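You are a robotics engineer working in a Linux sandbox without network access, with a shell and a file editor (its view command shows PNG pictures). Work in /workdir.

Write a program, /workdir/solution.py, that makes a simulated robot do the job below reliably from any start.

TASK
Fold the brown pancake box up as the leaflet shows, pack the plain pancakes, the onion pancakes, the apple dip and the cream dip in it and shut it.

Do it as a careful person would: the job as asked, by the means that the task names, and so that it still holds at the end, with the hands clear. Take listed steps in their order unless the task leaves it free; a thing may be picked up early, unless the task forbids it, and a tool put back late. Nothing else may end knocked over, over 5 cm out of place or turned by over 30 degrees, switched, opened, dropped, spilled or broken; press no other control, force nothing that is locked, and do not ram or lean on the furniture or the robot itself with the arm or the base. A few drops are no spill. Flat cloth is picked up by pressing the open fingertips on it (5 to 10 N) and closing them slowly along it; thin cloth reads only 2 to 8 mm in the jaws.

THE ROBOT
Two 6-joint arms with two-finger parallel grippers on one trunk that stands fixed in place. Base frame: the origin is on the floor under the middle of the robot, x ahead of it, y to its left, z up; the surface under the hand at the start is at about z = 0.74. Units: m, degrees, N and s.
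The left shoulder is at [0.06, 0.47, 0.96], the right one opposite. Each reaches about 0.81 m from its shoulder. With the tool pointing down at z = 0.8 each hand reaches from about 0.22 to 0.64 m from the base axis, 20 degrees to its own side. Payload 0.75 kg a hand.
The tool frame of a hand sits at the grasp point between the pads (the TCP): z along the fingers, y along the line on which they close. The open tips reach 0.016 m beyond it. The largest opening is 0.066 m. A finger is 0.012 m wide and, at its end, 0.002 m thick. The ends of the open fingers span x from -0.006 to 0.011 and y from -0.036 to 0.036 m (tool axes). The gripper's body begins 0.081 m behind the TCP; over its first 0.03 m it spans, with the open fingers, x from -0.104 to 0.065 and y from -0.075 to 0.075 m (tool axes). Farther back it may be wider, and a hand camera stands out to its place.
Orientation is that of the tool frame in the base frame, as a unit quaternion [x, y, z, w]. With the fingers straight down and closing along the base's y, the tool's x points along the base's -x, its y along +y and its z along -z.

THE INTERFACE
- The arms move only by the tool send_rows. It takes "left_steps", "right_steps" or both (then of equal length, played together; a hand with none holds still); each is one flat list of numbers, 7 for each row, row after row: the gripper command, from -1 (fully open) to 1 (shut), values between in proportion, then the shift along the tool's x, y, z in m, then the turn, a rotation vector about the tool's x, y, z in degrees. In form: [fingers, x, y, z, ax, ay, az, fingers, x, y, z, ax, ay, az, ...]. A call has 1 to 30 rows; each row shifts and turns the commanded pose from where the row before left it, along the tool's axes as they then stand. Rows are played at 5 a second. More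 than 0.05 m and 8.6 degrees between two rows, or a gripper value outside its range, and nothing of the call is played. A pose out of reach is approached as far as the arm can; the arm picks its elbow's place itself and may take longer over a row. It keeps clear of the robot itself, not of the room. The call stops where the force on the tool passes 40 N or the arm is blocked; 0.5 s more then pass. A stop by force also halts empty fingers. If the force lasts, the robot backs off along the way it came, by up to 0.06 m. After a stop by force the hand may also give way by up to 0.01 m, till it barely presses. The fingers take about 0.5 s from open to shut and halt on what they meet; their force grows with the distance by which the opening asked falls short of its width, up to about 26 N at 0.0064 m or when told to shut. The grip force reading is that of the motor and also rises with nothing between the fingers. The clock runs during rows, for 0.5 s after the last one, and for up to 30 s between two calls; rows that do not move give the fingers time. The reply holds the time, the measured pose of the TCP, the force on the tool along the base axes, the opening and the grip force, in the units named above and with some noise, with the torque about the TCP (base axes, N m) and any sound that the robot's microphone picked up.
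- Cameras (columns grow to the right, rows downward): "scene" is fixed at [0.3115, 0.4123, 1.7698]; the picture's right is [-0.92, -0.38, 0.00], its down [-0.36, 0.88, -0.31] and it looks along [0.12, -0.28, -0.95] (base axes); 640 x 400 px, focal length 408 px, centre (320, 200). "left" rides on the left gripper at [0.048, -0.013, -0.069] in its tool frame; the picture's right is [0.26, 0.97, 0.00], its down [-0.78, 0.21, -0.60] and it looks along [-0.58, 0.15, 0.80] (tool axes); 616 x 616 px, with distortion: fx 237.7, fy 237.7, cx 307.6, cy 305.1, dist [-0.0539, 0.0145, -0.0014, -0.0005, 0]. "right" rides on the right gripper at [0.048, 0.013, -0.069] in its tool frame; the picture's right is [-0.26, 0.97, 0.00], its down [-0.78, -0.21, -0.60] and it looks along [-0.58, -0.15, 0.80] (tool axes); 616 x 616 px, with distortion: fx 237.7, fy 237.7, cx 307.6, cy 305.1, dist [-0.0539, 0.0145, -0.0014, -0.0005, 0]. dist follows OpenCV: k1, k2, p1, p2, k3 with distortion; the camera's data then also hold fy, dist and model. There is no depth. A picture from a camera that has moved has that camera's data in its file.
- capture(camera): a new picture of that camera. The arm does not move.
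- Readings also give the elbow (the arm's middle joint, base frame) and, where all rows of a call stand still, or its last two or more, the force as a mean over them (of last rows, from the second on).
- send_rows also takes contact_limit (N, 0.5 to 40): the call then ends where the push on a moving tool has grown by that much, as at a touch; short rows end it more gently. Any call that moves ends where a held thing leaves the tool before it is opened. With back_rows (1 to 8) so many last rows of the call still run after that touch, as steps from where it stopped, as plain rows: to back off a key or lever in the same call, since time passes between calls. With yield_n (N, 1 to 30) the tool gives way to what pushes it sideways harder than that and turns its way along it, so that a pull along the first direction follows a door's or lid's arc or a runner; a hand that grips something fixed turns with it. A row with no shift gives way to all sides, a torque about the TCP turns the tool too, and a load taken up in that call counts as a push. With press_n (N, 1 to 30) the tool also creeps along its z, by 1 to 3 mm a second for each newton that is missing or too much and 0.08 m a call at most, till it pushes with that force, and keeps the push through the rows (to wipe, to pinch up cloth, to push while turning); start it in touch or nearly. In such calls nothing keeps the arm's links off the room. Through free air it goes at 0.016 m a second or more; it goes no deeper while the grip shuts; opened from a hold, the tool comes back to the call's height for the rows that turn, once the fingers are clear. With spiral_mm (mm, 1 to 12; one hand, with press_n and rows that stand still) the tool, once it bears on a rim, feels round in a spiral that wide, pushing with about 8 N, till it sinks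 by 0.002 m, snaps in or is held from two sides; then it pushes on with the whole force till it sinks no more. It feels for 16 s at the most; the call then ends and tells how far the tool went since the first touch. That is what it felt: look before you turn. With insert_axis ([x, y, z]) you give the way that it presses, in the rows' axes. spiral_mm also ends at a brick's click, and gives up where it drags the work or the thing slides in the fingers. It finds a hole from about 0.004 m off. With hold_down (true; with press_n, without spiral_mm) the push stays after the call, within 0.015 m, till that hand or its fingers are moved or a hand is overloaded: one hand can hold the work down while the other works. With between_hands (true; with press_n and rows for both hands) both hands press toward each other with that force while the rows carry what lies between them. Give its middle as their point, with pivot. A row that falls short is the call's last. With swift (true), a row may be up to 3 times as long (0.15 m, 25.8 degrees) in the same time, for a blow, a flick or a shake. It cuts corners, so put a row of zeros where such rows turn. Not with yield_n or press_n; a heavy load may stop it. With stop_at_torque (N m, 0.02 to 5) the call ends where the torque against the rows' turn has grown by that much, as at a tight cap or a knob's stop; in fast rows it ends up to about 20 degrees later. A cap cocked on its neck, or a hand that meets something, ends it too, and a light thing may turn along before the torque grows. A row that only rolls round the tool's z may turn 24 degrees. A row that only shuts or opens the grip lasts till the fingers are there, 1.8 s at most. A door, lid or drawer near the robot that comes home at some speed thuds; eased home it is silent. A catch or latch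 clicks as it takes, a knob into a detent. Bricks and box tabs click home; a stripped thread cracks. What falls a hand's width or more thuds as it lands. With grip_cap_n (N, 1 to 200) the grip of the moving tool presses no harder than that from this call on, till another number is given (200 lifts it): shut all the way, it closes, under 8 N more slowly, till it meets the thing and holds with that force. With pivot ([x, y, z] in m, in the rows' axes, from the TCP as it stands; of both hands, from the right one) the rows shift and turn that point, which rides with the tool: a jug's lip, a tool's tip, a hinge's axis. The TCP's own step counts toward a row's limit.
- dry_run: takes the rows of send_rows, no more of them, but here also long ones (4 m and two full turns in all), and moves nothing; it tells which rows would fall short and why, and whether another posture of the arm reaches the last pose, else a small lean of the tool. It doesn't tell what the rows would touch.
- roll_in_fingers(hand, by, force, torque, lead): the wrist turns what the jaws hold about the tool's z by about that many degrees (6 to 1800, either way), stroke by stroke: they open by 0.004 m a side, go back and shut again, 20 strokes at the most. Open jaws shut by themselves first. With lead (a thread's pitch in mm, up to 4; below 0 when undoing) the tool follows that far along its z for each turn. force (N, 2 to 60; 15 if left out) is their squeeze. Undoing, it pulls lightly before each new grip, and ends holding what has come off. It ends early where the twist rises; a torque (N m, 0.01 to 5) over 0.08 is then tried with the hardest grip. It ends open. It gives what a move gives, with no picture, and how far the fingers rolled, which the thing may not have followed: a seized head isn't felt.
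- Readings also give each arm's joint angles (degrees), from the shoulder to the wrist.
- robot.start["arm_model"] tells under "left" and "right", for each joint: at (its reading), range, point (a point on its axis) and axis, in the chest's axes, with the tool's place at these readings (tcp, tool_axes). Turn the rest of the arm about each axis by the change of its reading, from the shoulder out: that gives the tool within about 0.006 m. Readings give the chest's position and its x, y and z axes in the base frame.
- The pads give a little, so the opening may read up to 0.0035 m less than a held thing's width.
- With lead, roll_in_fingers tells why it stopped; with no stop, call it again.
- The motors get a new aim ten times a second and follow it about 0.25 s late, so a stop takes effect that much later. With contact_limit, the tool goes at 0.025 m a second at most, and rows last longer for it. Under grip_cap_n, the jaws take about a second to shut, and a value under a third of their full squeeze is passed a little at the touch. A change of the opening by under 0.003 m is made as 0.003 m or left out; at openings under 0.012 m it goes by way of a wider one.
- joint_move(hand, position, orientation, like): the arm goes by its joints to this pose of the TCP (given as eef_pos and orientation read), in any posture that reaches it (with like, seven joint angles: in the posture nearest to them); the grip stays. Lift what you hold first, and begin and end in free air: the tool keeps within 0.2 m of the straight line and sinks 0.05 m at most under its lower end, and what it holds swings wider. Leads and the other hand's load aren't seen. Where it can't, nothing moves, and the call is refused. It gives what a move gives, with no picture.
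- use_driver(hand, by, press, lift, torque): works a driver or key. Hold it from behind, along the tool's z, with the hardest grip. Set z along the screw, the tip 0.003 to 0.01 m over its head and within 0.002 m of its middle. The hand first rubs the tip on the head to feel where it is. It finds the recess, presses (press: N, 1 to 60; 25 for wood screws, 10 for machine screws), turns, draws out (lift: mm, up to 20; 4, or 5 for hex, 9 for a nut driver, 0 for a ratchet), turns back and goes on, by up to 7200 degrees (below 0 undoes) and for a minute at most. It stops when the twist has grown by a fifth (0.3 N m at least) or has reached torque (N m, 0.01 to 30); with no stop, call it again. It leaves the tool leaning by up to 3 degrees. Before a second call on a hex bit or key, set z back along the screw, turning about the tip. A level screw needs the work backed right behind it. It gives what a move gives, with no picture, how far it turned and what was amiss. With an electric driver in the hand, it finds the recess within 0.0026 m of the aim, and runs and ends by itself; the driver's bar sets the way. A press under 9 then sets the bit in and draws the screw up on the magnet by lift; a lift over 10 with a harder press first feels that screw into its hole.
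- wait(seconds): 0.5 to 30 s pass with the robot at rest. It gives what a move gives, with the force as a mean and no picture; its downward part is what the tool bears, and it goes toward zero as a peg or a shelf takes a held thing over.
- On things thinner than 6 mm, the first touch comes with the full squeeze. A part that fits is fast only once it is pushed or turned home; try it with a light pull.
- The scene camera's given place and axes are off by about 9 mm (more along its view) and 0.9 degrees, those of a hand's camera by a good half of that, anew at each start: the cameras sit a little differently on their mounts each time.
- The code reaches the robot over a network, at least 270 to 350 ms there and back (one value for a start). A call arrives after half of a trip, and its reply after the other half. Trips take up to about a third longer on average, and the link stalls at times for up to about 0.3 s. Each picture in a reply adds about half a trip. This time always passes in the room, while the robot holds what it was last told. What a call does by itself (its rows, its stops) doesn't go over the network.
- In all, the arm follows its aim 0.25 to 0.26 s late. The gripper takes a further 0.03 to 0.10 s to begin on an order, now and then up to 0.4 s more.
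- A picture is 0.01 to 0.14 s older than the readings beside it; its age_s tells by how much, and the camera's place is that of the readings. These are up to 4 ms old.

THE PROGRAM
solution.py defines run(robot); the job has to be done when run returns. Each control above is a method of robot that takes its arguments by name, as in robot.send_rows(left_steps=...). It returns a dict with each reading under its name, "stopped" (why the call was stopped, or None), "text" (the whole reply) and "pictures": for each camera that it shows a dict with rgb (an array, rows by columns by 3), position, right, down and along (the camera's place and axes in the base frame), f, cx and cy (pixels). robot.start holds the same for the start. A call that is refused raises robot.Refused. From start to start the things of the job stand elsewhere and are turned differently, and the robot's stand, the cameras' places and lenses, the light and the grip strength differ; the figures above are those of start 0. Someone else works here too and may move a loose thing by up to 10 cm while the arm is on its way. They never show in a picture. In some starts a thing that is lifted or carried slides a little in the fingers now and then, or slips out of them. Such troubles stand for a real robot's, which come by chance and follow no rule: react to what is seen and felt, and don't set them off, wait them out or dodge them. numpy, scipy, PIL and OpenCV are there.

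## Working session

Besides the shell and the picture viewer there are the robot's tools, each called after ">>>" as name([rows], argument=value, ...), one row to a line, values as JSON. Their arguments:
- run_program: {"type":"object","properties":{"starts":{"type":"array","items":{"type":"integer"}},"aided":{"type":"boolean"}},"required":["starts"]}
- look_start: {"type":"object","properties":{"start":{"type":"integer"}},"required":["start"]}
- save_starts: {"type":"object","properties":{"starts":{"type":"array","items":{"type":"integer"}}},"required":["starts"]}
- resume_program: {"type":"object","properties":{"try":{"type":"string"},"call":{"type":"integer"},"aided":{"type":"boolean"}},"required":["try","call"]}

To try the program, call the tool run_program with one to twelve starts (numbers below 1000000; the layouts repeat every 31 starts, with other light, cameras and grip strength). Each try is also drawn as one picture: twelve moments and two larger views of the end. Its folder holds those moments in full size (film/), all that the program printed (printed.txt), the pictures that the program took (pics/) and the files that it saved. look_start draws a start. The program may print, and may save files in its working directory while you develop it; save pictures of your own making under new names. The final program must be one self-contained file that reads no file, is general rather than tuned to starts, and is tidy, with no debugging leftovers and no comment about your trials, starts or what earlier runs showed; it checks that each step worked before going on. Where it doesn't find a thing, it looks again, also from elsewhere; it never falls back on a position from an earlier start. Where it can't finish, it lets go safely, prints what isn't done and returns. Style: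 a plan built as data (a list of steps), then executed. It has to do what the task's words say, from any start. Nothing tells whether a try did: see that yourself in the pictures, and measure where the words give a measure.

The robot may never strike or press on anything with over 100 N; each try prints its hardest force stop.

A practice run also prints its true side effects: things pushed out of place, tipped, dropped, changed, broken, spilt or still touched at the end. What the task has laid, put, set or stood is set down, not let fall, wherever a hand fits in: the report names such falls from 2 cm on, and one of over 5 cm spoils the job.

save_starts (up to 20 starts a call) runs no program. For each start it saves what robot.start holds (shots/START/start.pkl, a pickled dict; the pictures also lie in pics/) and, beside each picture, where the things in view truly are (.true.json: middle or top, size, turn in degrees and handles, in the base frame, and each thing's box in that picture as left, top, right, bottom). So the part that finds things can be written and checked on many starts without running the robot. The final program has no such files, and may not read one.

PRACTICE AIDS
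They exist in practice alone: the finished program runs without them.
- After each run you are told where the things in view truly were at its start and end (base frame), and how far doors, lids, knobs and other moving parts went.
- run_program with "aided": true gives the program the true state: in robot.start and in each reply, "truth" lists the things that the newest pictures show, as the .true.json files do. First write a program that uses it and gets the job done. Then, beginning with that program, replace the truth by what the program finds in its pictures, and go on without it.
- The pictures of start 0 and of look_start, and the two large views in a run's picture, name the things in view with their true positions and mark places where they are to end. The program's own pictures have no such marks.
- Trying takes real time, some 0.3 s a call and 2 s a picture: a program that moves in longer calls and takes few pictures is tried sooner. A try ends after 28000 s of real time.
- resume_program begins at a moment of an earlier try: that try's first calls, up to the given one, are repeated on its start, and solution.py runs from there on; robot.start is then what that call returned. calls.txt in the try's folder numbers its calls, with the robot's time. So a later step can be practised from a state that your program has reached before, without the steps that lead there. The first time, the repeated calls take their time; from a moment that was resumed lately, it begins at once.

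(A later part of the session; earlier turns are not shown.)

```bash
cd /workdir && ls -la . src ex dev && cat src/a_base.py src/b_arm.py
```

```text
.:
total 100
drwxr-xr-x 10 agent agent  4096 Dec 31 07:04 .
drwxr-xr-x 22 root  root   4096 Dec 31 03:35 ..
drwxr-xr-x  2 agent agent  4096 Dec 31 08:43 __pycache__
drwxr-xr-x  3 agent agent  4096 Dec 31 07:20 dev
drwxr-xr-x  2 agent agent  4096 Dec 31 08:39 ex
-rwxr-xr-x  1 agent agent   614 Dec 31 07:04 mk.py
drwxr-xr-x  2 agent agent  4096 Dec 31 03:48 pics
drwxr-xr-x 34 agent agent  4096 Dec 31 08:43 runs
drwxr-xr-x 22 agent agent  4096 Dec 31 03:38 shots
-rw-r--r--  1 agent agent 47266 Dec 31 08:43 solution.py
drwxr-xr-x  2 agent agent  4096 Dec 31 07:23 src
drwxr-xr-x  3 agent agent  4096 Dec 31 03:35 start0

dev:
total 60
drwxr-xr-x  3 agent agent 4096 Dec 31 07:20 .
drwxr-xr-x 10 agent agent 4096 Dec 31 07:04 ..
-rw-r--r--  1 agent agent  978 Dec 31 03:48 cam.py
-rw-r--r--  1 agent agent  649 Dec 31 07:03 design.py
-rw-r--r--  1 agent agent 2958 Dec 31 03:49 flat.py
-rw-r--r--  1 agent agent 3012 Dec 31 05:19 geom.py
-rw-r--r--  1 agent agent 3365 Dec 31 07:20 harness.py
-rw-r--r--  1 agent agent  738 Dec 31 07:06 load.py
-rw-r--r--  1 agent agent 5244 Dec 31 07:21 mock.py
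-rw-r--r--  1 agent agent  596 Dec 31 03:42 mont.py
drwxr-xr-x  2 agent agent 4096 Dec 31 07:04 old
-rw-r--r--  1 agent agent  958 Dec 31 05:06 rect.py
-rw-r--r--  1 agent agent   62 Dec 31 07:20 stubs.py
-rw-r--r--  1 agent agent  620 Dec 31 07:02 t_blank.py

ex:
total 40
drwxr-xr-x  2 agent agent 4096 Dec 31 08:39 .
drwxr-xr-x 10 agent agent 4096 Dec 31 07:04 ..
-rw-r--r--  1 agent agent 2009 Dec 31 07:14 a.py
-rw-r--r--  1 agent agent  460 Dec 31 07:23 b.py
-rw-r--r--  1 agent agent 2081 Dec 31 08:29 c.py
-rw-r--r--  1 agent agent   45 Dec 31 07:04 cal.py
-rw-r--r--  1 agent agent 1189 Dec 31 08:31 d.py
-rw-r--r--  1 agent agent  666 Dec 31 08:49 e.py
-rw-r--r--  1 agent agent 1490 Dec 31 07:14 lib.py
-rw-r--r--  1 agent agent  921 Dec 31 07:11 slide.py

src:
total 60
drwxr-xr-x  2 agent agent  4096 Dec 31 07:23 .
drwxr-xr-x 10 agent agent  4096 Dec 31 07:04 ..
-rw-r--r--  1 agent agent  1921 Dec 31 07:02 a_base.py
-rw-r--r--  1 agent agent 11149 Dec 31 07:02 b_arm.py
-rw-r--r--  1 agent agent  4814 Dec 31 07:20 c_box.py
-rw-r--r--  1 agent agent  8445 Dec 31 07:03 d_see.py
-rw-r--r--  1 agent agent  2579 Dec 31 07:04 e_job.py
-rw-r--r--  1 agent agent  9227 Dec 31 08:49 f_fold.py
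import copy

import cv2
import numpy as np
from scipy.ndimage import map_coordinates
from scipy.optimize import least_squares
from scipy.spatial.transform import Rotation

MM = 0.001
TABLE = 0.740
UP = np.array([0.0, 0.0, 1.0])
HANDS = ("left", "right")


class Trouble(Exception):
    """A step could not be done."""


# ---------------------------------------------------------------- geometry

def unit(v):
    v = np.asarray(v, float)
    return v / np.linalg.norm(v)


def cos(degrees):
    return np.cos(np.radians(degrees))


def sin(degrees):
    return np.sin(np.radians(degrees))


def turn(axis, degrees):
    x, y, z = unit(axis)
    k = np.array([[0, -z, y], [z, 0, -x], [-y, x, 0]])
    return np.eye(3) + sin(degrees) * k + (1 - cos(degrees)) * k @ k


def rotvec(R):
    return Rotation.from_matrix(R).as_rotvec(degrees=True)


def from_rotvec(v):
    return Rotation.from_rotvec(v, degrees=True).as_matrix()


def orthonormal(M):
    u, _, v = np.linalg.svd(M)
    return u @ v


def frame(z, y):
    """Tool axes with the fingers along z, closing as nearly as possible along y."""
    z = unit(z)
    y = unit(np.asarray(y, float) - z * np.dot(y, z))
    return np.column_stack([np.cross(y, z), y, z])


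def heading(azimuth, dip=0.0):
    return np.array([cos(azimuth) * cos(dip), sin(azimuth) * cos(dip), -sin(dip)])


def pointing(azimuth, dip, roll=0.0, lean=0.0):
    """Tool axes for fingers pointing this way. Unrolled, they close in the upright plane, the +y finger on top;
    lean swings them about the line on which they close."""
    return frame(heading(azimuth, dip), heading(azimuth, dip - 90)) @ turn([0, 1, 0], lean) @ turn(UP, roll)


def sweep(first, last, step):
    """Values from first to last, both included, no more than step apart."""
    return np.linspace(first, last, int(np.ceil(abs(last - first) / step)) + 1)


def ramp(x, xs, ys):
    return float(np.interp(x, xs, ys))


# ---------------------------------------------------------------- the arms

MOVING_JOINTS = [0, 1, 3, 4, 5, 6]
JOINT_GIVE = np.array([0.7, 0.21, 0.15, 1.0, 0.35, 0.8])  # degrees per N m
FULL_GAP = 66.0
TIP = np.array([2.5, 0.0, 16.0]) * MM


def fingertip(side, gap):
    """The end of the +y (1) or -y (-1) finger's pad, in tool axes."""
    return TIP + [0, side * gap / 2 * MM, 0]


class Pose:
    """A wanted state of a hand: its point 'at' (tool axes) lies at 'place'; gap in mm, push in N."""

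    def __init__(self, place, axes, gap, at=TIP, push=(0, 0, 0)):
        self.place, self.axes, self.gap = np.array(place, float), axes, gap
        self.at, self.push = np.array(at, float), np.array(push, float)

    @property
    def tcp(self):
        return self.place - self.axes @ self.at

    def but(self, shift=0.0, **changes):
        values = {**vars(self), **changes}
        values["place"] = values["place"] + shift
        return Pose(**values)

    def swung(self, centre, R):
        return self.but(place=centre + R @ (self.place - centre), axes=R @ self.axes)

    def backed(self, mm):
        return self.but(shift=-self.axes[:, 2] * mm * MM, push=(0, 0, 0))

    def toward(self, other, step, degrees=6.0):
        """Poses on the straight way to another, this one left out."""
        start = self.tcp + self.axes @ other.at
        swing = rotvec(other.axes @ self.axes.T)
        n = max(1, int(np.ceil(max(np.linalg.norm(other.place - start) / (step * MM), np.linalg.norm(swing) / degrees,
                                   np.linalg.norm(other.push - self.push) / 5) - 1e-6)))
        return [Pose(start + (other.place - start) * k, from_rotvec(swing * k) @ self.axes,
                     self.gap + (other.gap - self.gap) * k, other.at, self.push + (other.push - self.push) * k)
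                for k in np.arange(1, n + 1) / n]


class Chain:
    """Kinematics of one arm."""

    def __init__(self, model, chest):
        self.at = np.array(model["at"])[MOVING_JOINTS]
        self.points = np.array(model["point"])[MOVING_JOINTS] + chest
        self.axes = np.array([unit(a) for a in np.array(model["axis"])[MOVING_JOINTS]])
        self.limits = np.array(model["range"])[MOVING_JOINTS]
        self.tcp = np.array(model["tcp"]) + chest
        self.tool = orthonormal(np.array(model["tool_axes"]).T)

    def corrected(self, offsets, shift):
        """The same arm with its joints truly so many degrees beyond their readings and its foot shifted."""
        other = copy.copy(self)
        other.at, other.points, other.tcp = self.at - offsets, self.points + shift, self.tcp + shift
        return other

    def links(self, q):
        """The TCP's place and axes, and each joint's place and axis."""
        R, t = np.eye(3), np.zeros(3)
        points, axes = np.zeros((6, 3)), np.zeros((6, 3))
        for i in range(6):
            points[i], axes[i] = R @ self.points[i] + t, R @ self.axes[i]
            R = R @ turn(self.axes[i], q[i] - self.at[i])
            t = points[i] - R @ self.points[i]
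        return R @ self.tcp + t, R @ self.tool, points, axes

    def pose(self, q):
        return self.links(q)[:2]

    def solve(self, p, R, q):
        """Joint angles for a pose, starting from q, and by how much they miss it."""
        q = np.array(q, float)
        for _ in range(40):
            here, axes_now, points, axes = self.links(q)
            miss = np.r_[p - here, 0.2 * np.radians(rotvec(R @ axes_now.T))]
            if np.linalg.norm(miss) < 1e-5:
                break
            J = np.hstack([np.cross(axes, here - points), 0.2 * axes]).T
            step = np.degrees(np.linalg.solve(J.T @ J + 1e-6 * np.eye(6), J.T @ miss))
            q = np.clip(q + step * min(1, 20 / np.abs(step).max()), *self.limits.T)
        return q, np.linalg.norm(miss)

    def posture(self, p, R, bend=1):
        """Joint angles for a pose with the wrist bent down (1) or up (-1), and by how much they miss it."""
        wrist = p + R @ self.tool.T @ (self.points[4] - self.tcp)
        q = np.array([0.0, 10, 90, 0, 0, 0])
        for _ in range(30):
            _, flat, points, axes = self.links(q)
            J = np.cross(axes[:3], points[4] - points[:3]).T
            step = np.degrees(np.linalg.solve(J.T @ J + 1e-5 * np.eye(3), J.T @ (wrist - points[4])))
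            if np.abs(step).max() < 0.05:
                break
            q[:3] = np.clip(q[:3] + step * min(1, 25 / np.abs(step).max()), *self.limits[:3].T)
        basis = orthonormal(np.column_stack([axes[3], axes[4], np.cross(axes[3], axes[4])]))
        a, b, c = Rotation.from_matrix(basis.T @ R @ flat.T @ basis).as_euler("XYX", degrees=True)
        if bend < 0:
            a, b, c = a + 180, -b, c + 180
        q[3:] = (np.array([a, b, c * np.sign(axes[5] @ axes[3])]) + 180) % 360 - 180
        return self.solve(p, R, np.clip(q, *self.limits.T))

    def give(self, q, force):
        """By how much the joints' aims have to lead for the fingertips to push with this force."""
        p, R, points, axes = self.links(q)
        return (np.cross(p + R @ TIP - points, force) * axes).sum(1) * JOINT_GIVE

    def play(self, q):
        """Where each joint's aim has to lie for it to stand at q: middle and half width of its friction band."""
        p, R, points, axes = self.links(q)
        load = np.zeros(6)
        masses = [(6, p + R @ [-0.01, 0, -0.11], 0.9), (4, points[3], 0.7), (2, (points[1] + 2 * points[2]) / 3, 0.8)]
        for n, place, kg in masses:
            load[:n] += (np.cross(place - points[:n], -9.81 * kg * UP) * axes[:n]).sum(1)
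        sag = np.array([0, -0.166, 0.109, 0, 0.024, 0]) + np.array([0, -0.119, -0.152, -0.436, -0.182, 0]) * load
        band = np.array([0.147, 0.141, 0.28, 0.14, 0.19, 0.13]) + np.array([0, 0.075, 0, 0, 0, 0]) * np.abs(load)
        return sag, band


class Arm:
    """One arm: moves through wanted true poses, allowing for joint offsets, sag and friction."""

    def __init__(self, robot, name):
        self.robot, self.name = robot, name
        self.told = self.chain = Chain(robot.start["arm_model"][name], np.array(robot.start["chest position"]))
        self.read(robot.start)
        self.settle(FULL_GAP)
        (p, R), (place, axes) = self.read_pose, camera_pose(robot.start["pictures"][name])
        self.told_mount = self.mount = (R.T @ (place - p), R.T @ axes)

    def read(self, reply):
        n = self.name
        self.text = reply["text"]
        self.read_pose = (np.array(reply[n + "_eef_pos"]), Rotation.from_quat(reply[n + "_orientation"]).as_matrix())
        self.q = self.told.solve(*self.read_pose, np.array(reply[n + "_joint angles"])[MOVING_JOINTS])[0]
        self.force = np.array(reply[n + "_force"])
        self.opening = reply[n + "_opening"] / MM

    def settle(self, gap, aim=None):
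        """Take the arm's present place as its goal."""
        self.aim = aim or self.read_pose
        self.q_goal, self.drift, self.lead = self.q.copy(), np.zeros(6), np.zeros(6)
        self.goal = Pose(*self.pose, gap, at=np.zeros(3))

    @property
    def pose(self):
        return self.chain.pose(self.q)

    def point(self, at=TIP):
        p, R = self.pose
        return p + R @ at

    @property
    def miss(self):
        """From the goal to where the hand has got to."""
        return self.point(self.goal.at) - self.goal.place

    def look(self):
        picture = self.robot.capture(camera=self.name)["pictures"][self.name]
        place, axes = camera_pose(picture)
        R = axes @ self.told_mount[1].T
        view = View(picture, self.told.solve(place - R @ self.told_mount[0], R, self.q)[0])
        return view.carried(self.chain, self.mount)

    def reached(self, pose, solution):
        if solution[1] > 0.002:
            raise Trouble(f"the {self.name} arm does not reach {np.round(pose.place, 3)}")
        return solution[0]

    def joints(self, pose, near):
        return self.reached(pose, self.chain.solve(pose.tcp, pose.axes, near))

    def row(self, pose, q):
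        lead = self.told.give(q, pose.push)
        self.drift = np.clip(self.drift + (q + lead - self.q_goal - self.lead) / 0.12, -1, 1)
        sag, band = self.told.play(q)
        p, R = self.told.pose(q + lead + sag + band * self.drift)
        old_p, old_R = self.aim
        self.aim, self.q_goal, self.lead, self.goal = (p, R), q, lead, pose
        return [np.clip(1 - 2 * pose.gap / FULL_GAP, -1, 1), *(old_R.T @ (p - old_p)), *rotvec(old_R.T @ R)]

    def play(self, track, **options):
        """Play pairs of a pose and its joint angles, a row each."""
        for i in range(0, len(track), 30):
            steps = [float(x) for pose, q in track[i:i + 30] for x in self.row(pose, q)]
            reply = self.robot.send_rows(**{self.name + "_steps": steps}, **options)
            self.read(reply)
            if reply["stopped"] or "out of reach" in reply["text"]:
                self.settle(self.goal.gap)
                raise Trouble(f"the {self.name} arm was held up: {reply['stopped'] or 'out of reach'}")

    def move(self, *poses, step=20.0, rest=0, **options):
        """Go through poses on straight lines, by step mm a row at most."""
        track = [(self.goal, self.q_goal)]
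        for key in poses:
            for pose in track[-1][0].toward(key, step):
                last, q = track[-1]
                parts = np.abs(self.joints(pose, q) - q).max() / 12
                for part in last.toward(pose, step, 6.0 / parts) if parts > 1 else [pose]:
                    track.append((part, self.joints(part, track[-1][1])))
        self.play(track[1:] + track[-1:] * rest, **options)

    def travel(self, *poses, bend=1, rest=0):
        """Go through poses in free air, joint by joint."""
        track = [(self.goal, self.q_goal)]
        for key in poses:
            start = track[-1][1]
            way = self.reached(key, self.chain.posture(key.tcp, key.axes, bend)) - start
            places, turns = zip(*(self.chain.pose(start + way * k) for k in np.linspace(0, 1, 13)))
            pace = max(max(np.linalg.norm(a - b) / 0.04 for a, b in zip(places, places[1:])),
                       max(np.linalg.norm(rotvec(a @ b.T)) / 7 for a, b in zip(turns, turns[1:])))
            n = int(np.ceil(max(12 * pace, np.abs(way).max() / 14, 1)))
            for k in np.arange(1, n) / n:
                track.append((Pose(*self.chain.pose(start + way * k), key.gap, np.zeros(3)), start + way * k))
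            track.append((key, start + way))
        self.play(track[1:] + track[-1:] * rest)

    def grip(self, gap, rows=3, cap=200):
        self.play([(self.goal.but(gap=gap), self.q_goal)] * rows, grip_cap_n=cap)

    def anchor(self, pose):
        """Go to a pose by the robot's own joint move, after which its aim is known exactly."""
        q = self.reached(pose, self.chain.posture(pose.tcp, pose.axes))
        p, R = self.told.pose(q)
        self.read(self.robot.joint_move(hand=self.name, position=list(p), like=list(np.insert(q, 2, 0)),
                                        orientation=list(Rotation.from_matrix(R).as_quat())))
        self.settle(self.goal.gap, (p, R))
```

```bash
cd /workdir && cat src/c_box.py src/e_job.py src/f_fold.py ex/e.py dev/harness.py
```

```text
# ---------------------------------------------------------------- the box

# Box axes: x along the long side, y toward the lid, z up; mm, from the middle of the floor, on the table.
CARD = 3.0
WALL_CREASE, EAR_CREASE, SIDE_CREASE, RIM_CREASE, INNER_CREASE = 69.0, 100.0, 103.3, 166.3, 173.2
LID_CREASE, WING_CREASE, TUCK_CREASE = 131.7, 92.5, 266.3
WALL_EDGE, EAR_EDGE, INNER_EDGE, WING_EDGE, TUCK_EDGE = 131.0, 165.2, 235.0, 146.8, 324.0
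SIDES = {"left": -1, "right": 1}


def both_sides(half):
    return half + [(-x, y) for x, y in reversed(half)]


def blank_panels():
    """Each panel's parent, the way from its crease to its far edge, its crease's distance and its flat outline."""
    panels = {
        "floor": (None, None, 0, both_sides([(SIDE_CREASE, -69), (SIDE_CREASE, 69)])),
        "front wall": ("floor", (0, -1), WALL_CREASE,
                       both_sides([(2, -121), (8, -124.5), (11, -131), (100, -131), (100, -69)])),
        "back wall": ("floor", (0, 1), WALL_CREASE, both_sides([(100, 69), (100, LID_CREASE)])),
        "lid": ("back wall", (0, 1), LID_CREASE, both_sides([(92.5, LID_CREASE), (92.5, TUCK_CREASE)])),
        "tuck": ("lid", (0, 1), TUCK_CREASE,
                 both_sides([(88.3, TUCK_CREASE), (88.3, 304), (83.5, 315.5), (75, 322), (65, TUCK_EDGE)])),
    }
    ear = [(100, 71), (162, 71), (165.2, 75), (165.2, 114), (140.5, 126.6), (100, 129.7)]
    inner = [(173.2, 66), (235, 63), (235, 50), (237.7, 47), (237.7, 25), (235, 22)]
    wing = [(92.5, 133), (99, 134.8), (111, 141), (122, 150.5), (134, 167), (146.8, 190), (146.8, 241.3), (92.5, 260.5)]
    for side, s in SIDES.items():
        for name, parent, crease, outline in [
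            ("front ear", "front wall", EAR_CREASE, [(x, -y) for x, y in ear]),
            ("back ear", "back wall", EAR_CREASE, ear),
            ("outer", "floor", SIDE_CREASE, [(103.3, -69), (166.3, -69), (166.3, 69), (103.3, 69)]),
            ("rim", side + " outer", RIM_CREASE, [(166.3, -66), (173.2, -66), (173.2, 66), (166.3, 66)]),
            ("inner", side + " rim", INNER_CREASE, inner + [(x, -y) for x, y in reversed(inner)]),
            ("wing", "lid", WING_CREASE, wing),
        ]:
            panels[f"{side} {name}"] = (parent, (s, 0), crease, [(s * x, y) for x, y in outline])
    return panels


PANELS = blank_panels()


class Box:
    """Where the box stands and how far each panel is folded."""

    def __init__(self, x, y, yaw, folds=None):
        self.x, self.y, self.yaw = x, y, yaw
        self.folds = dict(folds or dict.fromkeys(PANELS, 0.0))

    def but(self, folds=(), **changes):
        return Box(**{**vars(self), **changes, "folds": {**self.folds, **dict(folds)}})

    @property
    def axes(self):
        return turn(UP, self.yaw)

    def at(self, x, y, z=0.0):
        return np.array([self.x, self.y, TABLE]) + self.axes @ [x, y, z] * MM

    def shifted(self, x, y):
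        return self.but(x=self.at(x, y)[0], y=self.at(x, y)[1])

    def local(self, point):
        return (np.asarray(point) - self.at(0, 0)) @ self.axes / MM

    def pointing(self, *angles, **more):
        return self.axes @ pointing(*angles, **more)

    def placing(self, name):
        """The turn and shift that take a panel's flat coordinates, in m, to the base frame."""
        parent, outward, crease, _ = PANELS[name]
        if parent is None:
            return self.axes, self.at(0, 0)
        R, t = self.placing(parent)
        hinge = np.array([*np.multiply(outward, crease), CARD / 2]) * MM
        fold = turn(np.cross([*outward, 0], UP), self.folds[name])
        return R @ fold, t + R @ (hinge - fold @ hinge)

    def on(self, name, x, y, z=CARD / 2):
        R, t = self.placing(name)
        return R @ [x, y, z] * MM + t

    def carry(self, name, pose):
        """A pose given in a panel's flat coordinates, as it lies with the panel folded."""
        R, t = self.placing(name)
        return pose.but(place=R @ pose.place + t, axes=R @ pose.axes)

    def toward(self, other, step=8.0, degrees=4.0):
        """States on the way to another, this one left out."""
        angles = [other.yaw - self.yaw] + [other.folds[name] - self.folds[name] for name in PANELS]
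        n = max(1, int(np.ceil(max(np.hypot(other.x - self.x, other.y - self.y) / (step * MM),
                                   np.abs(angles).max() / degrees))))
        return [Box(self.x + (other.x - self.x) * k, self.y + (other.y - self.y) * k, self.yaw + angles[0] * k,
                    {name: self.folds[name] + angle * k for name, angle in zip(PANELS, angles[1:])})
                for k in np.arange(1, n + 1) / n]

    def outline(self, name, z=CARD / 2):
        R, t = self.placing(name)
        flat = np.array(PANELS[name][3], float)
        return np.c_[flat, np.full(len(flat), z)] * MM @ R.T + t


# ---------------------------------------------------------------- the job

REST = {"left": Pose([0.30, 0.56, 0.96], pointing(0, 90, -90), FULL_GAP),
        "right": Pose([0.33, -0.25, 0.99], pointing(0, 90, -90), FULL_GAP)}

# Where each hand looks at the flat blank from: shift (m), height (m), azimuth, dip and roll.
LOOKS = {"left": [(-0.06, 0.0, 0.20, 0, 90, -90), (0.02, -0.10, 0.15, 70, 90, -90), (0.03, 0.0, 0.13, 30, 55, 90),
                  (0.10, 0.08, 0.17, -150, 90, -90), (0.02, 0.14, 0.15, -80, 90, -90), (0.0, 0.05, 0.12, -90, 50, 180),
                  (0.03, 0.0, 0.13, -80, 55, 90), (0.0, 0.04, 0.13, 150, 70, 90)],
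         "right": [(0.0, -0.02, 0.20, 90, 90, -90), (0.05, -0.05, 0.16, 135, 90, -90), (0.0, 0.06, 0.22, 20, 55, 135),
                   (-0.04, -0.02, 0.15, 50, 90, -90), (0.05, 0.08, 0.12, 100, 40, 0), (0.0, 0.10, 0.15, 90, 40, 90)]}


class Job:
    def __init__(self, robot):
        self.robot = robot
        self.left, self.right = Arm(robot, "left"), Arm(robot, "right")
        self.box = None

    def scene(self):
        return View(self.robot.capture(camera="scene")["pictures"]["scene"])

    def survey(self, arm, centre):
        """Look at the blank from all sides, to learn the arm's errors and the blank's place as this arm finds it."""
        poses = [Pose([centre[0] + x, centre[1] + y, TABLE + height], pointing(*angles), FULL_GAP)
                 for x, y, height, *angles in LOOKS[arm.name]]
        arm.anchor(poses[0])
        views = []
        for pose in poses:
            arm.travel(pose, rest=2)
            views.append(arm.look())
        rough, share = find_blank(views[0])
        box, x, doubt, good = calibrate(arm, views, rough)
        print(arm.name, "share", share, "x", x, "\n doubt", doubt, len(good), "box", box.x, box.y, box.yaw)
        arm.settle(FULL_GAP, arm.aim)
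        return box

    def find_box(self):
        rough, share = find_blank(View(self.robot.start["pictures"]["scene"]))
        self.box = self.survey(self.left, (np.clip(rough.x, 0.36, 0.42), rough.y))
        self.left.travel(REST["left"])
        seen = self.survey(self.right, (0.36, 0.0))
        twist = self.box.yaw - seen.yaw
        foot = self.right.chain.points[0]
        shift = self.box.at(0, 0) - foot - turn(UP, twist) @ (seen.at(0, 0) - foot)
        self.right.chain = self.right.chain.corrected(np.eye(6)[0] * twist * self.right.chain.axes[0, 2], shift)
        self.right.settle(FULL_GAP, self.right.aim)
        print("twist", twist, "shift", shift * 1e3)
        self.right.travel(REST["right"])


# ---------------------------------------------------------------- folding

BENCH = Box(0.405, 0.29, -82)  # where the box is worked on
DWELL = 12  # s for which a crease is kept bent, so that it sets
PAD = np.array([2.5, 0.0, 6.0]) * MM


def sprung(angle):
    """Where a crease comes to rest after it has been bent so far."""
    return 0.572 * max(angle - 12.6, 0)


def flat(x, y, z=0.0):
    return np.array([x, y, z]) * MM


def aloft(pose, height=115):
    return pose.but(shift=UP * max(TABLE + height * MM - pose.place[2], 0))


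def prying(box, panel, edge, slope, azimuth, dip, gap, depth=13):
    """The lower finger under a panel: its pad at the panel's edge, or its tip on the face once that is steeper."""
    inset = depth * (slope > dip)
    spot = np.array(edge) - np.multiply(PANELS[panel][1], inset)
    return Pose(box.on(panel, *spot, 0), box.pointing(azimuth, dip), gap, fingertip(-1, gap) - flat(0, 0, depth - inset))


class Folder(Job):
    def steer(self, way, **options):
        """Lead the left hand through pairs of the box's state and the hand's pose."""
        self.left.move(*[pose for _, pose in way], **options)
        self.box = way[-1][0]

    def lead(self, panel, grasp, *states, lift=0):
        """Take the box through these states by a panel that the left hand holds."""
        way = [(self.box, None)]
        for state in states:
            way += [(box, box.carry(panel, grasp).but(shift=UP * lift * MM)) for box in way[-1][0].toward(state)]
        self.steer(way[1:])

    def approach(self, pose, run_up, ahead=0):
        """Bring the left hand to a pose from above the walls, the last part along its fingers."""
        above = aloft(pose.backed(run_up))
        self.left.travel(above.but(shift=self.box.axes @ flat(0, -ahead)))
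        self.left.move(above, pose.backed(run_up), pose, step=14)

    def retreat(self, run_up):
        back = self.left.goal.backed(run_up)
        self.left.move(back, aloft(back), step=16)

    def locate(self, *panels, views=None, spread=8):
        """Look where the box stands and how far these panels are folded."""
        old = self.box

        def model(x):
            return old.but({p: old.folds[p] + a for p, a in zip(panels, x[3:])},
                           x=old.x + x[0] * MM, y=old.y + x[1] * MM, yaw=old.yaw + x[2])

        x, doubt, good = fit_outline(views or [self.left.look()], model, [spread, spread, spread / 2] + [8] * len(panels),
                                     (30, 20, 12, 6, 3))
        self.box = model(x)
        print("locate", x, doubt, len(good), {p: round(self.box.folds[p]) for p in panels})

    def pinch_up(self, panel, edge, azimuth, side, gap, force, angle=52):
        """Raise a flat flap between one fingertip at its edge and one pressed down at its crease."""
        arm, inward, shove = self.left, heading(azimuth), 3
        level = np.degrees((CARD - 0.3) / gap)

        def grasp(depth, height, tilt, push=0):
            axes = turn(np.cross(inward, UP), tilt) @ frame(-UP, inward * side)
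            return Pose(flat(*edge, height) + inward * depth * MM, axes, gap, fingertip(-side, gap), -UP * push)

        def pose(*values):
            return self.box.carry("floor", grasp(*values))

        arm.travel(pose(-8, 50, 8))
        arm.move(pose(-8, 3, 8), step=10)
        arm.move(pose(-6, 0, 8), pose(shove, 0, 8), pose(shove, 0, level), pose(shove, 0, level, 1.7 * force),
                 step=2.5, rest=1)
        arm.grip(0, rows=5, cap=force)
        self.box = self.box.shifted(*inward[:2] * shove)
        say("pinched")
        shut = grasp(0, 0, level, 1.7 * force).but(gap=0)
        self.lead(panel, shut, self.box.but({panel: angle}))
        say("raised")
        self.lead(panel, shut, self.box.but({panel: sprung(angle) + 4}))
        say("eased")
        arm.play([(arm.goal.but(gap=FULL_GAP, push=-UP * 5), arm.q_goal)] * 3, grip_cap_n=200)
        arm.move(arm.goal.backed(20).but(shift=UP * 0.005), arm.goal.backed(20).but(shift=UP * 0.06), step=12)
        say("off")

    def raise_back_wall(self):
        arm, ear = self.left, "left back ear"
        self.spot = flat(-136, 106, CARD / 2)
        grasp = self.ear_grasp
        self.pinch_up(ear, (-EAR_EDGE, 94), 0, -1, 60, 6)
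        slant = np.clip(self.box.yaw + 125, 0, 40)
        arm.travel(self.box.but({ear: 42}).carry(ear, grasp(slant, 40)).backed(50).but(shift=UP * 0.04))
        self.locate(ear)
        around = self.box.but({ear: 42}).carry(ear, grasp(slant, 36))
        arm.move(around.backed(50), around, step=10)
        say("around")
        arm.grip(0, rows=4)
        self.box = self.box.but({ear: 41})
        self.locate(ear)
        x, y, z = self.box.local(arm.point(PAD))
        self.spot = flat(-EAR_CREASE - np.hypot(x + EAR_CREASE, z - CARD / 2), y, CARD / 2)
        say(f"gripped {self.spot * 1e3}")
        far = max(self.box.outline(name)[:, 0].max() for name in PANELS)
        turned = self.box.but({ear: 42}, y=BENCH.y, yaw=BENCH.yaw)
        turned.x = min(BENCH.x, turned.x + far - turned.outline("tuck")[:, 0].max())
        self.lead(ear, grasp(slant), turned, lift=2)
        if slant < 40:
            arm.grip(12)
            arm.move(turned.carry(ear, grasp(40, 12)))
            arm.grip(0)
        say("turned")
        for wall, angle in [(10, 40), (25, 27), (45, 7), (62, 0)]:
            self.lead(ear, grasp(40), turned.but({"back wall": wall, ear: angle}), lift=4)
            say(f"{wall} {angle}")
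        self.lead(ear, grasp(40), self.box.but(x=BENCH.x), lift=4)
        self.hold()
        mark("upright")
        self.lead(ear, grasp(40), self.box.but({"back wall": 110}), lift=3)
        self.lead(ear, grasp(40), *[self.box.but({"back wall": w, ear: e}) for w, e in [(130, -8), (148, -19)]], lift=1)
        say("bent")
        self.robot.wait(seconds=DWELL)
        self.lead(ear, grasp(40), *[self.box.but({"back wall": w, ear: e}) for w, e in [(110, 0), (78, 4)]], lift=1)
        say("eased")
        arm.grip(30)
        back = arm.goal.backed(60)
        arm.move(back, aloft(back.but(shift=self.box.axes @ flat(0, -100))))
        say("released")

    def ear_grasp(self, slant, gap=0):
        return Pose(self.spot, pointing(-slant, 0), gap, PAD)

    def hold(self):
        """Press the flat right end of the box down with the right hand."""
        pose = Pose(self.box.at(205, -22, CARD), self.box.pointing(165, 58, 90), 60, TIP - flat(5, 0))
        self.right.travel(pose.backed(60).but(shift=UP * 0.06))
        self.right.move(pose.but(shift=UP * 0.005))
        self.right.move(pose, pose.but(push=-UP * 14), step=2.5, rest=1)
        say("hold", self.right)

    def unhold(self):
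        pose = self.right.goal.but(push=(0, 0, 0))
        self.right.move(pose, pose.but(shift=UP * 0.02), step=7)
        self.right.move(pose.backed(60).but(shift=UP * 0.06))

    def stroke(self, panel, pose_at, *folds, step=4):
        """Push a panel through these folds; pose_at gives the hand's pose for each state of the box."""
        boxes = [self.box.but({panel: fold}) for a, b in zip(folds, folds[1:]) for fold in sweep(a, b, step)]
        self.steer([(box, pose_at(box)) for box in boxes])

    def crease_front_wall(self):
        wall = "front wall"

        def pose_at(box):
            fold = box.folds[wall]
            return prying(box, wall, (55, -WALL_EDGE), fold, 90, ramp(fold, [30, 60, 90, 130], [76, 80, 85, 72]), 44)

        start = self.box.folds[wall] - 4
        self.approach(pose_at(self.box.but({wall: start})).but(shift=self.box.axes @ flat(0, -8)), 0)
        self.stroke(wall, pose_at, start, 149)
        say("bent")
        self.robot.wait(seconds=DWELL)
        self.stroke(wall, pose_at, 149, 70)
        self.box = self.box.but({wall: 85})
        self.retreat(30)

    def swing_ear(self, end):
        ear, s = f"left {end} ear", {"front": -1, "back": 1}[end]

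        def pose_at(box):
            fold = box.folds[ear]
            azimuth = ramp(fold, [0, 150], {"front": [5, -10], "back": [-5, 45]}[end])
            away = ramp(fold, [0, 50], [12, 4])
            return Pose(box.on(ear, -150, s * 85, -away), box.pointing(azimuth, 50, {"front": 180, "back": 0}[end]), 0)

        self.approach(pose_at(self.box.but({ear: -22})), 70, 80 * (end == 'back'))
        say("behind")
        self.stroke(ear, pose_at, -22, 163, step=5)
        say("swung")
        self.robot.wait(seconds=DWELL)
        self.stroke(ear, pose_at, 163, 75, step=5)
        say("eased")
        self.box = self.box.but({ear: 86})
        self.retreat(70)

    def bend_hook(self):
        inner = "left inner"

        def pose_at(box):
            fold = box.folds[inner]
            dip = ramp(fold, [40, 120], [50, 62])
            return prying(box, inner, (-INNER_EDGE, 0), fold, 0, dip, ramp(fold, [70, 110], [40, 0]))

        start = self.box.folds[inner] - 8
        self.approach(pose_at(self.box.but({inner: start})).but(shift=self.box.axes @ flat(-8, 0)), 0)
        for a, b in [(start, 60), (60, 120), (120, 150), (150, 165), (165, 175), (175, 60)]:
            self.stroke(inner, pose_at, a, b)
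            say(f"hook {b}")
        self.box = self.box.but({inner: 88})
        self.retreat(40)
def look(j,*p):
    j.left.travel(Pose(j.box.at(-110,-90,160),j.box.pointing(60,80,0),66),rest=1); j.locate(*p)
def main(j):
    j.raise_back_wall(); look(j,'back wall','left back ear'); mark('back')
    j.pinch_up('front wall',(55,-WALL_EDGE),90,1,65,10); j.locate('front wall')
    j.crease_front_wall(); look(j,'front wall','back wall'); mark('front')
    j.pinch_up('left inner',(-INNER_EDGE,0),0,-1,65,9); look(j,'front wall','back wall','left inner'); mark('inner')
    j.swing_ear('back'); j.swing_ear('front'); look(j,'front wall','back wall','left inner','left front ear','left back ear'); mark('ears')
    j.bend_hook(); look(j,'left inner'); mark('hook')
# ======== dev harness
import pickle,base64,zlib,re as _re
np.set_printoptions(precision=2,suppress=True,linewidth=220)
class Logged:
    def __init__(s,robot,base):
        s._r=robot; s.start=robot.start; s.Refused=robot.Refused; s.log=[('start',{},robot.start)]; s.n=base; s.T={}; s.seen=[]; s.clock=robot.start.get('clock',0); s.upd(robot.start)
    def upd(s,r):
        s.clock=r.get('clock',s.clock)
        if 'truth' in r: s.seen=[]
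        for t in r.get('truth',[]): n=t['name'].replace('brown pancake box','').strip() or 'box'; s.T[n]=t; s.seen.append(n)
    def __getattr__(s,name):
        f=getattr(s._r,name)
        def call(**kw):
            r=f(**kw); s.n+=1; s.log.append((name,kw,r)); s.upd(r)
            if r.get('stopped'): print(f'#{s.n} STOP',r['stopped'][:200])
            for l in r.get('text','').splitlines():
                if _re.search('reach|sound|click|heard|thud',l) and name!='capture': print(f'#{s.n} NOTE',l[:200])
            return r
        return call
def plain(o):
    if isinstance(o,Logged): return '@robot'
    if type(o).__name__ in ('Arm','Chain','Pose','Box','Job','Folder','Packer','Tub'): return {'@':type(o).__name__,**{k:plain(v) for k,v in vars(o).items()}}
    if isinstance(o,dict): return {k:plain(v) for k,v in o.items()}
    if isinstance(o,(list,tuple)): return type(o)(plain(v) for v in o)
    return None if type(o).__name__=='View' else o
def unplain(o,robot):
    if isinstance(o,str) and o=='@robot': return robot
    if isinstance(o,dict) and '@' in o:
        x=object.__new__(TOP() if o['@'] in ('Job','Folder','Packer') else globals()[o['@']]); vars(x).update({k:unplain(v,robot) for k,v in o.items() if k!='@'}); return x
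    if isinstance(o,dict): return {k:unplain(v,robot) for k,v in o.items()}
    if isinstance(o,(list,tuple)): return type(o)(unplain(v,robot) for v in o)
    return o
MARKS={}; J=None
def TOP(): return globals().get('Packer',Folder)
def mark(name): MARKS[name]=(J.robot.n,plain(J)); print(f'== {name} #{J.robot.n} t={J.robot.clock:.0f}',state())
def true_box():
    b=J.robot.T['box']; return Box(*b['centre'][:2],b['yaw'],{n:tf(n) for n in PANELS})
def tf(n):
    n={'tuck':'tuck flap'}.get(n,n).replace('outer','outer wall').replace('inner','inner wall').replace('rim','wall top').replace('wing','lid wing')
    return J.robot.T.get(n,{}).get('now',0.0)
def state():
    r=J.robot
    if 'box' not in r.T or J.box is None: return ''
    b=r.T['box']; d=J.box.local([*b['centre'][:2],0])
    return f"d({d[0]:.0f},{d[1]:.0f},{(b['yaw']-J.box.yaw+180)%360-180:.0f}) "+(f"tilt{b['tilt']} " if b['tilt'] else '')+' '.join(f"{''.join(w[0] for w in n.split())}={r.T[n]['now']:.0f}" for n in r.seen if abs(r.T[n].get('now',0))>1.5)
def say(label,arm=None):
    a=arm or J.left; B=J.box.axes; f=lambda v,k=0: '('+','.join(f'{x:.{k}f}' for x in v)+')'
    print(f"#{J.robot.n} {label} {a.name[0]}{f(J.box.local(a.point(a.goal.at)))} e{f(a.miss@B/MM,1)} F{f(a.force@B)} op{a.opening:.1f} |",state())
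def run(robot):
    global J
    base,saved=pickle.loads(zlib.decompress(base64.b64decode(STATE))) if STATE else (0,None)
    robot=Logged(robot,base); J=unplain(saved,robot) if saved else TOP()(robot)
    try: main(J)
    except Trouble as e: print('TROUBLE',e)
    finally: mark('end'); pickle.dump(robot.log,open('log.pkl','wb')); pickle.dump(MARKS,open('marks.pkl','wb'))
```

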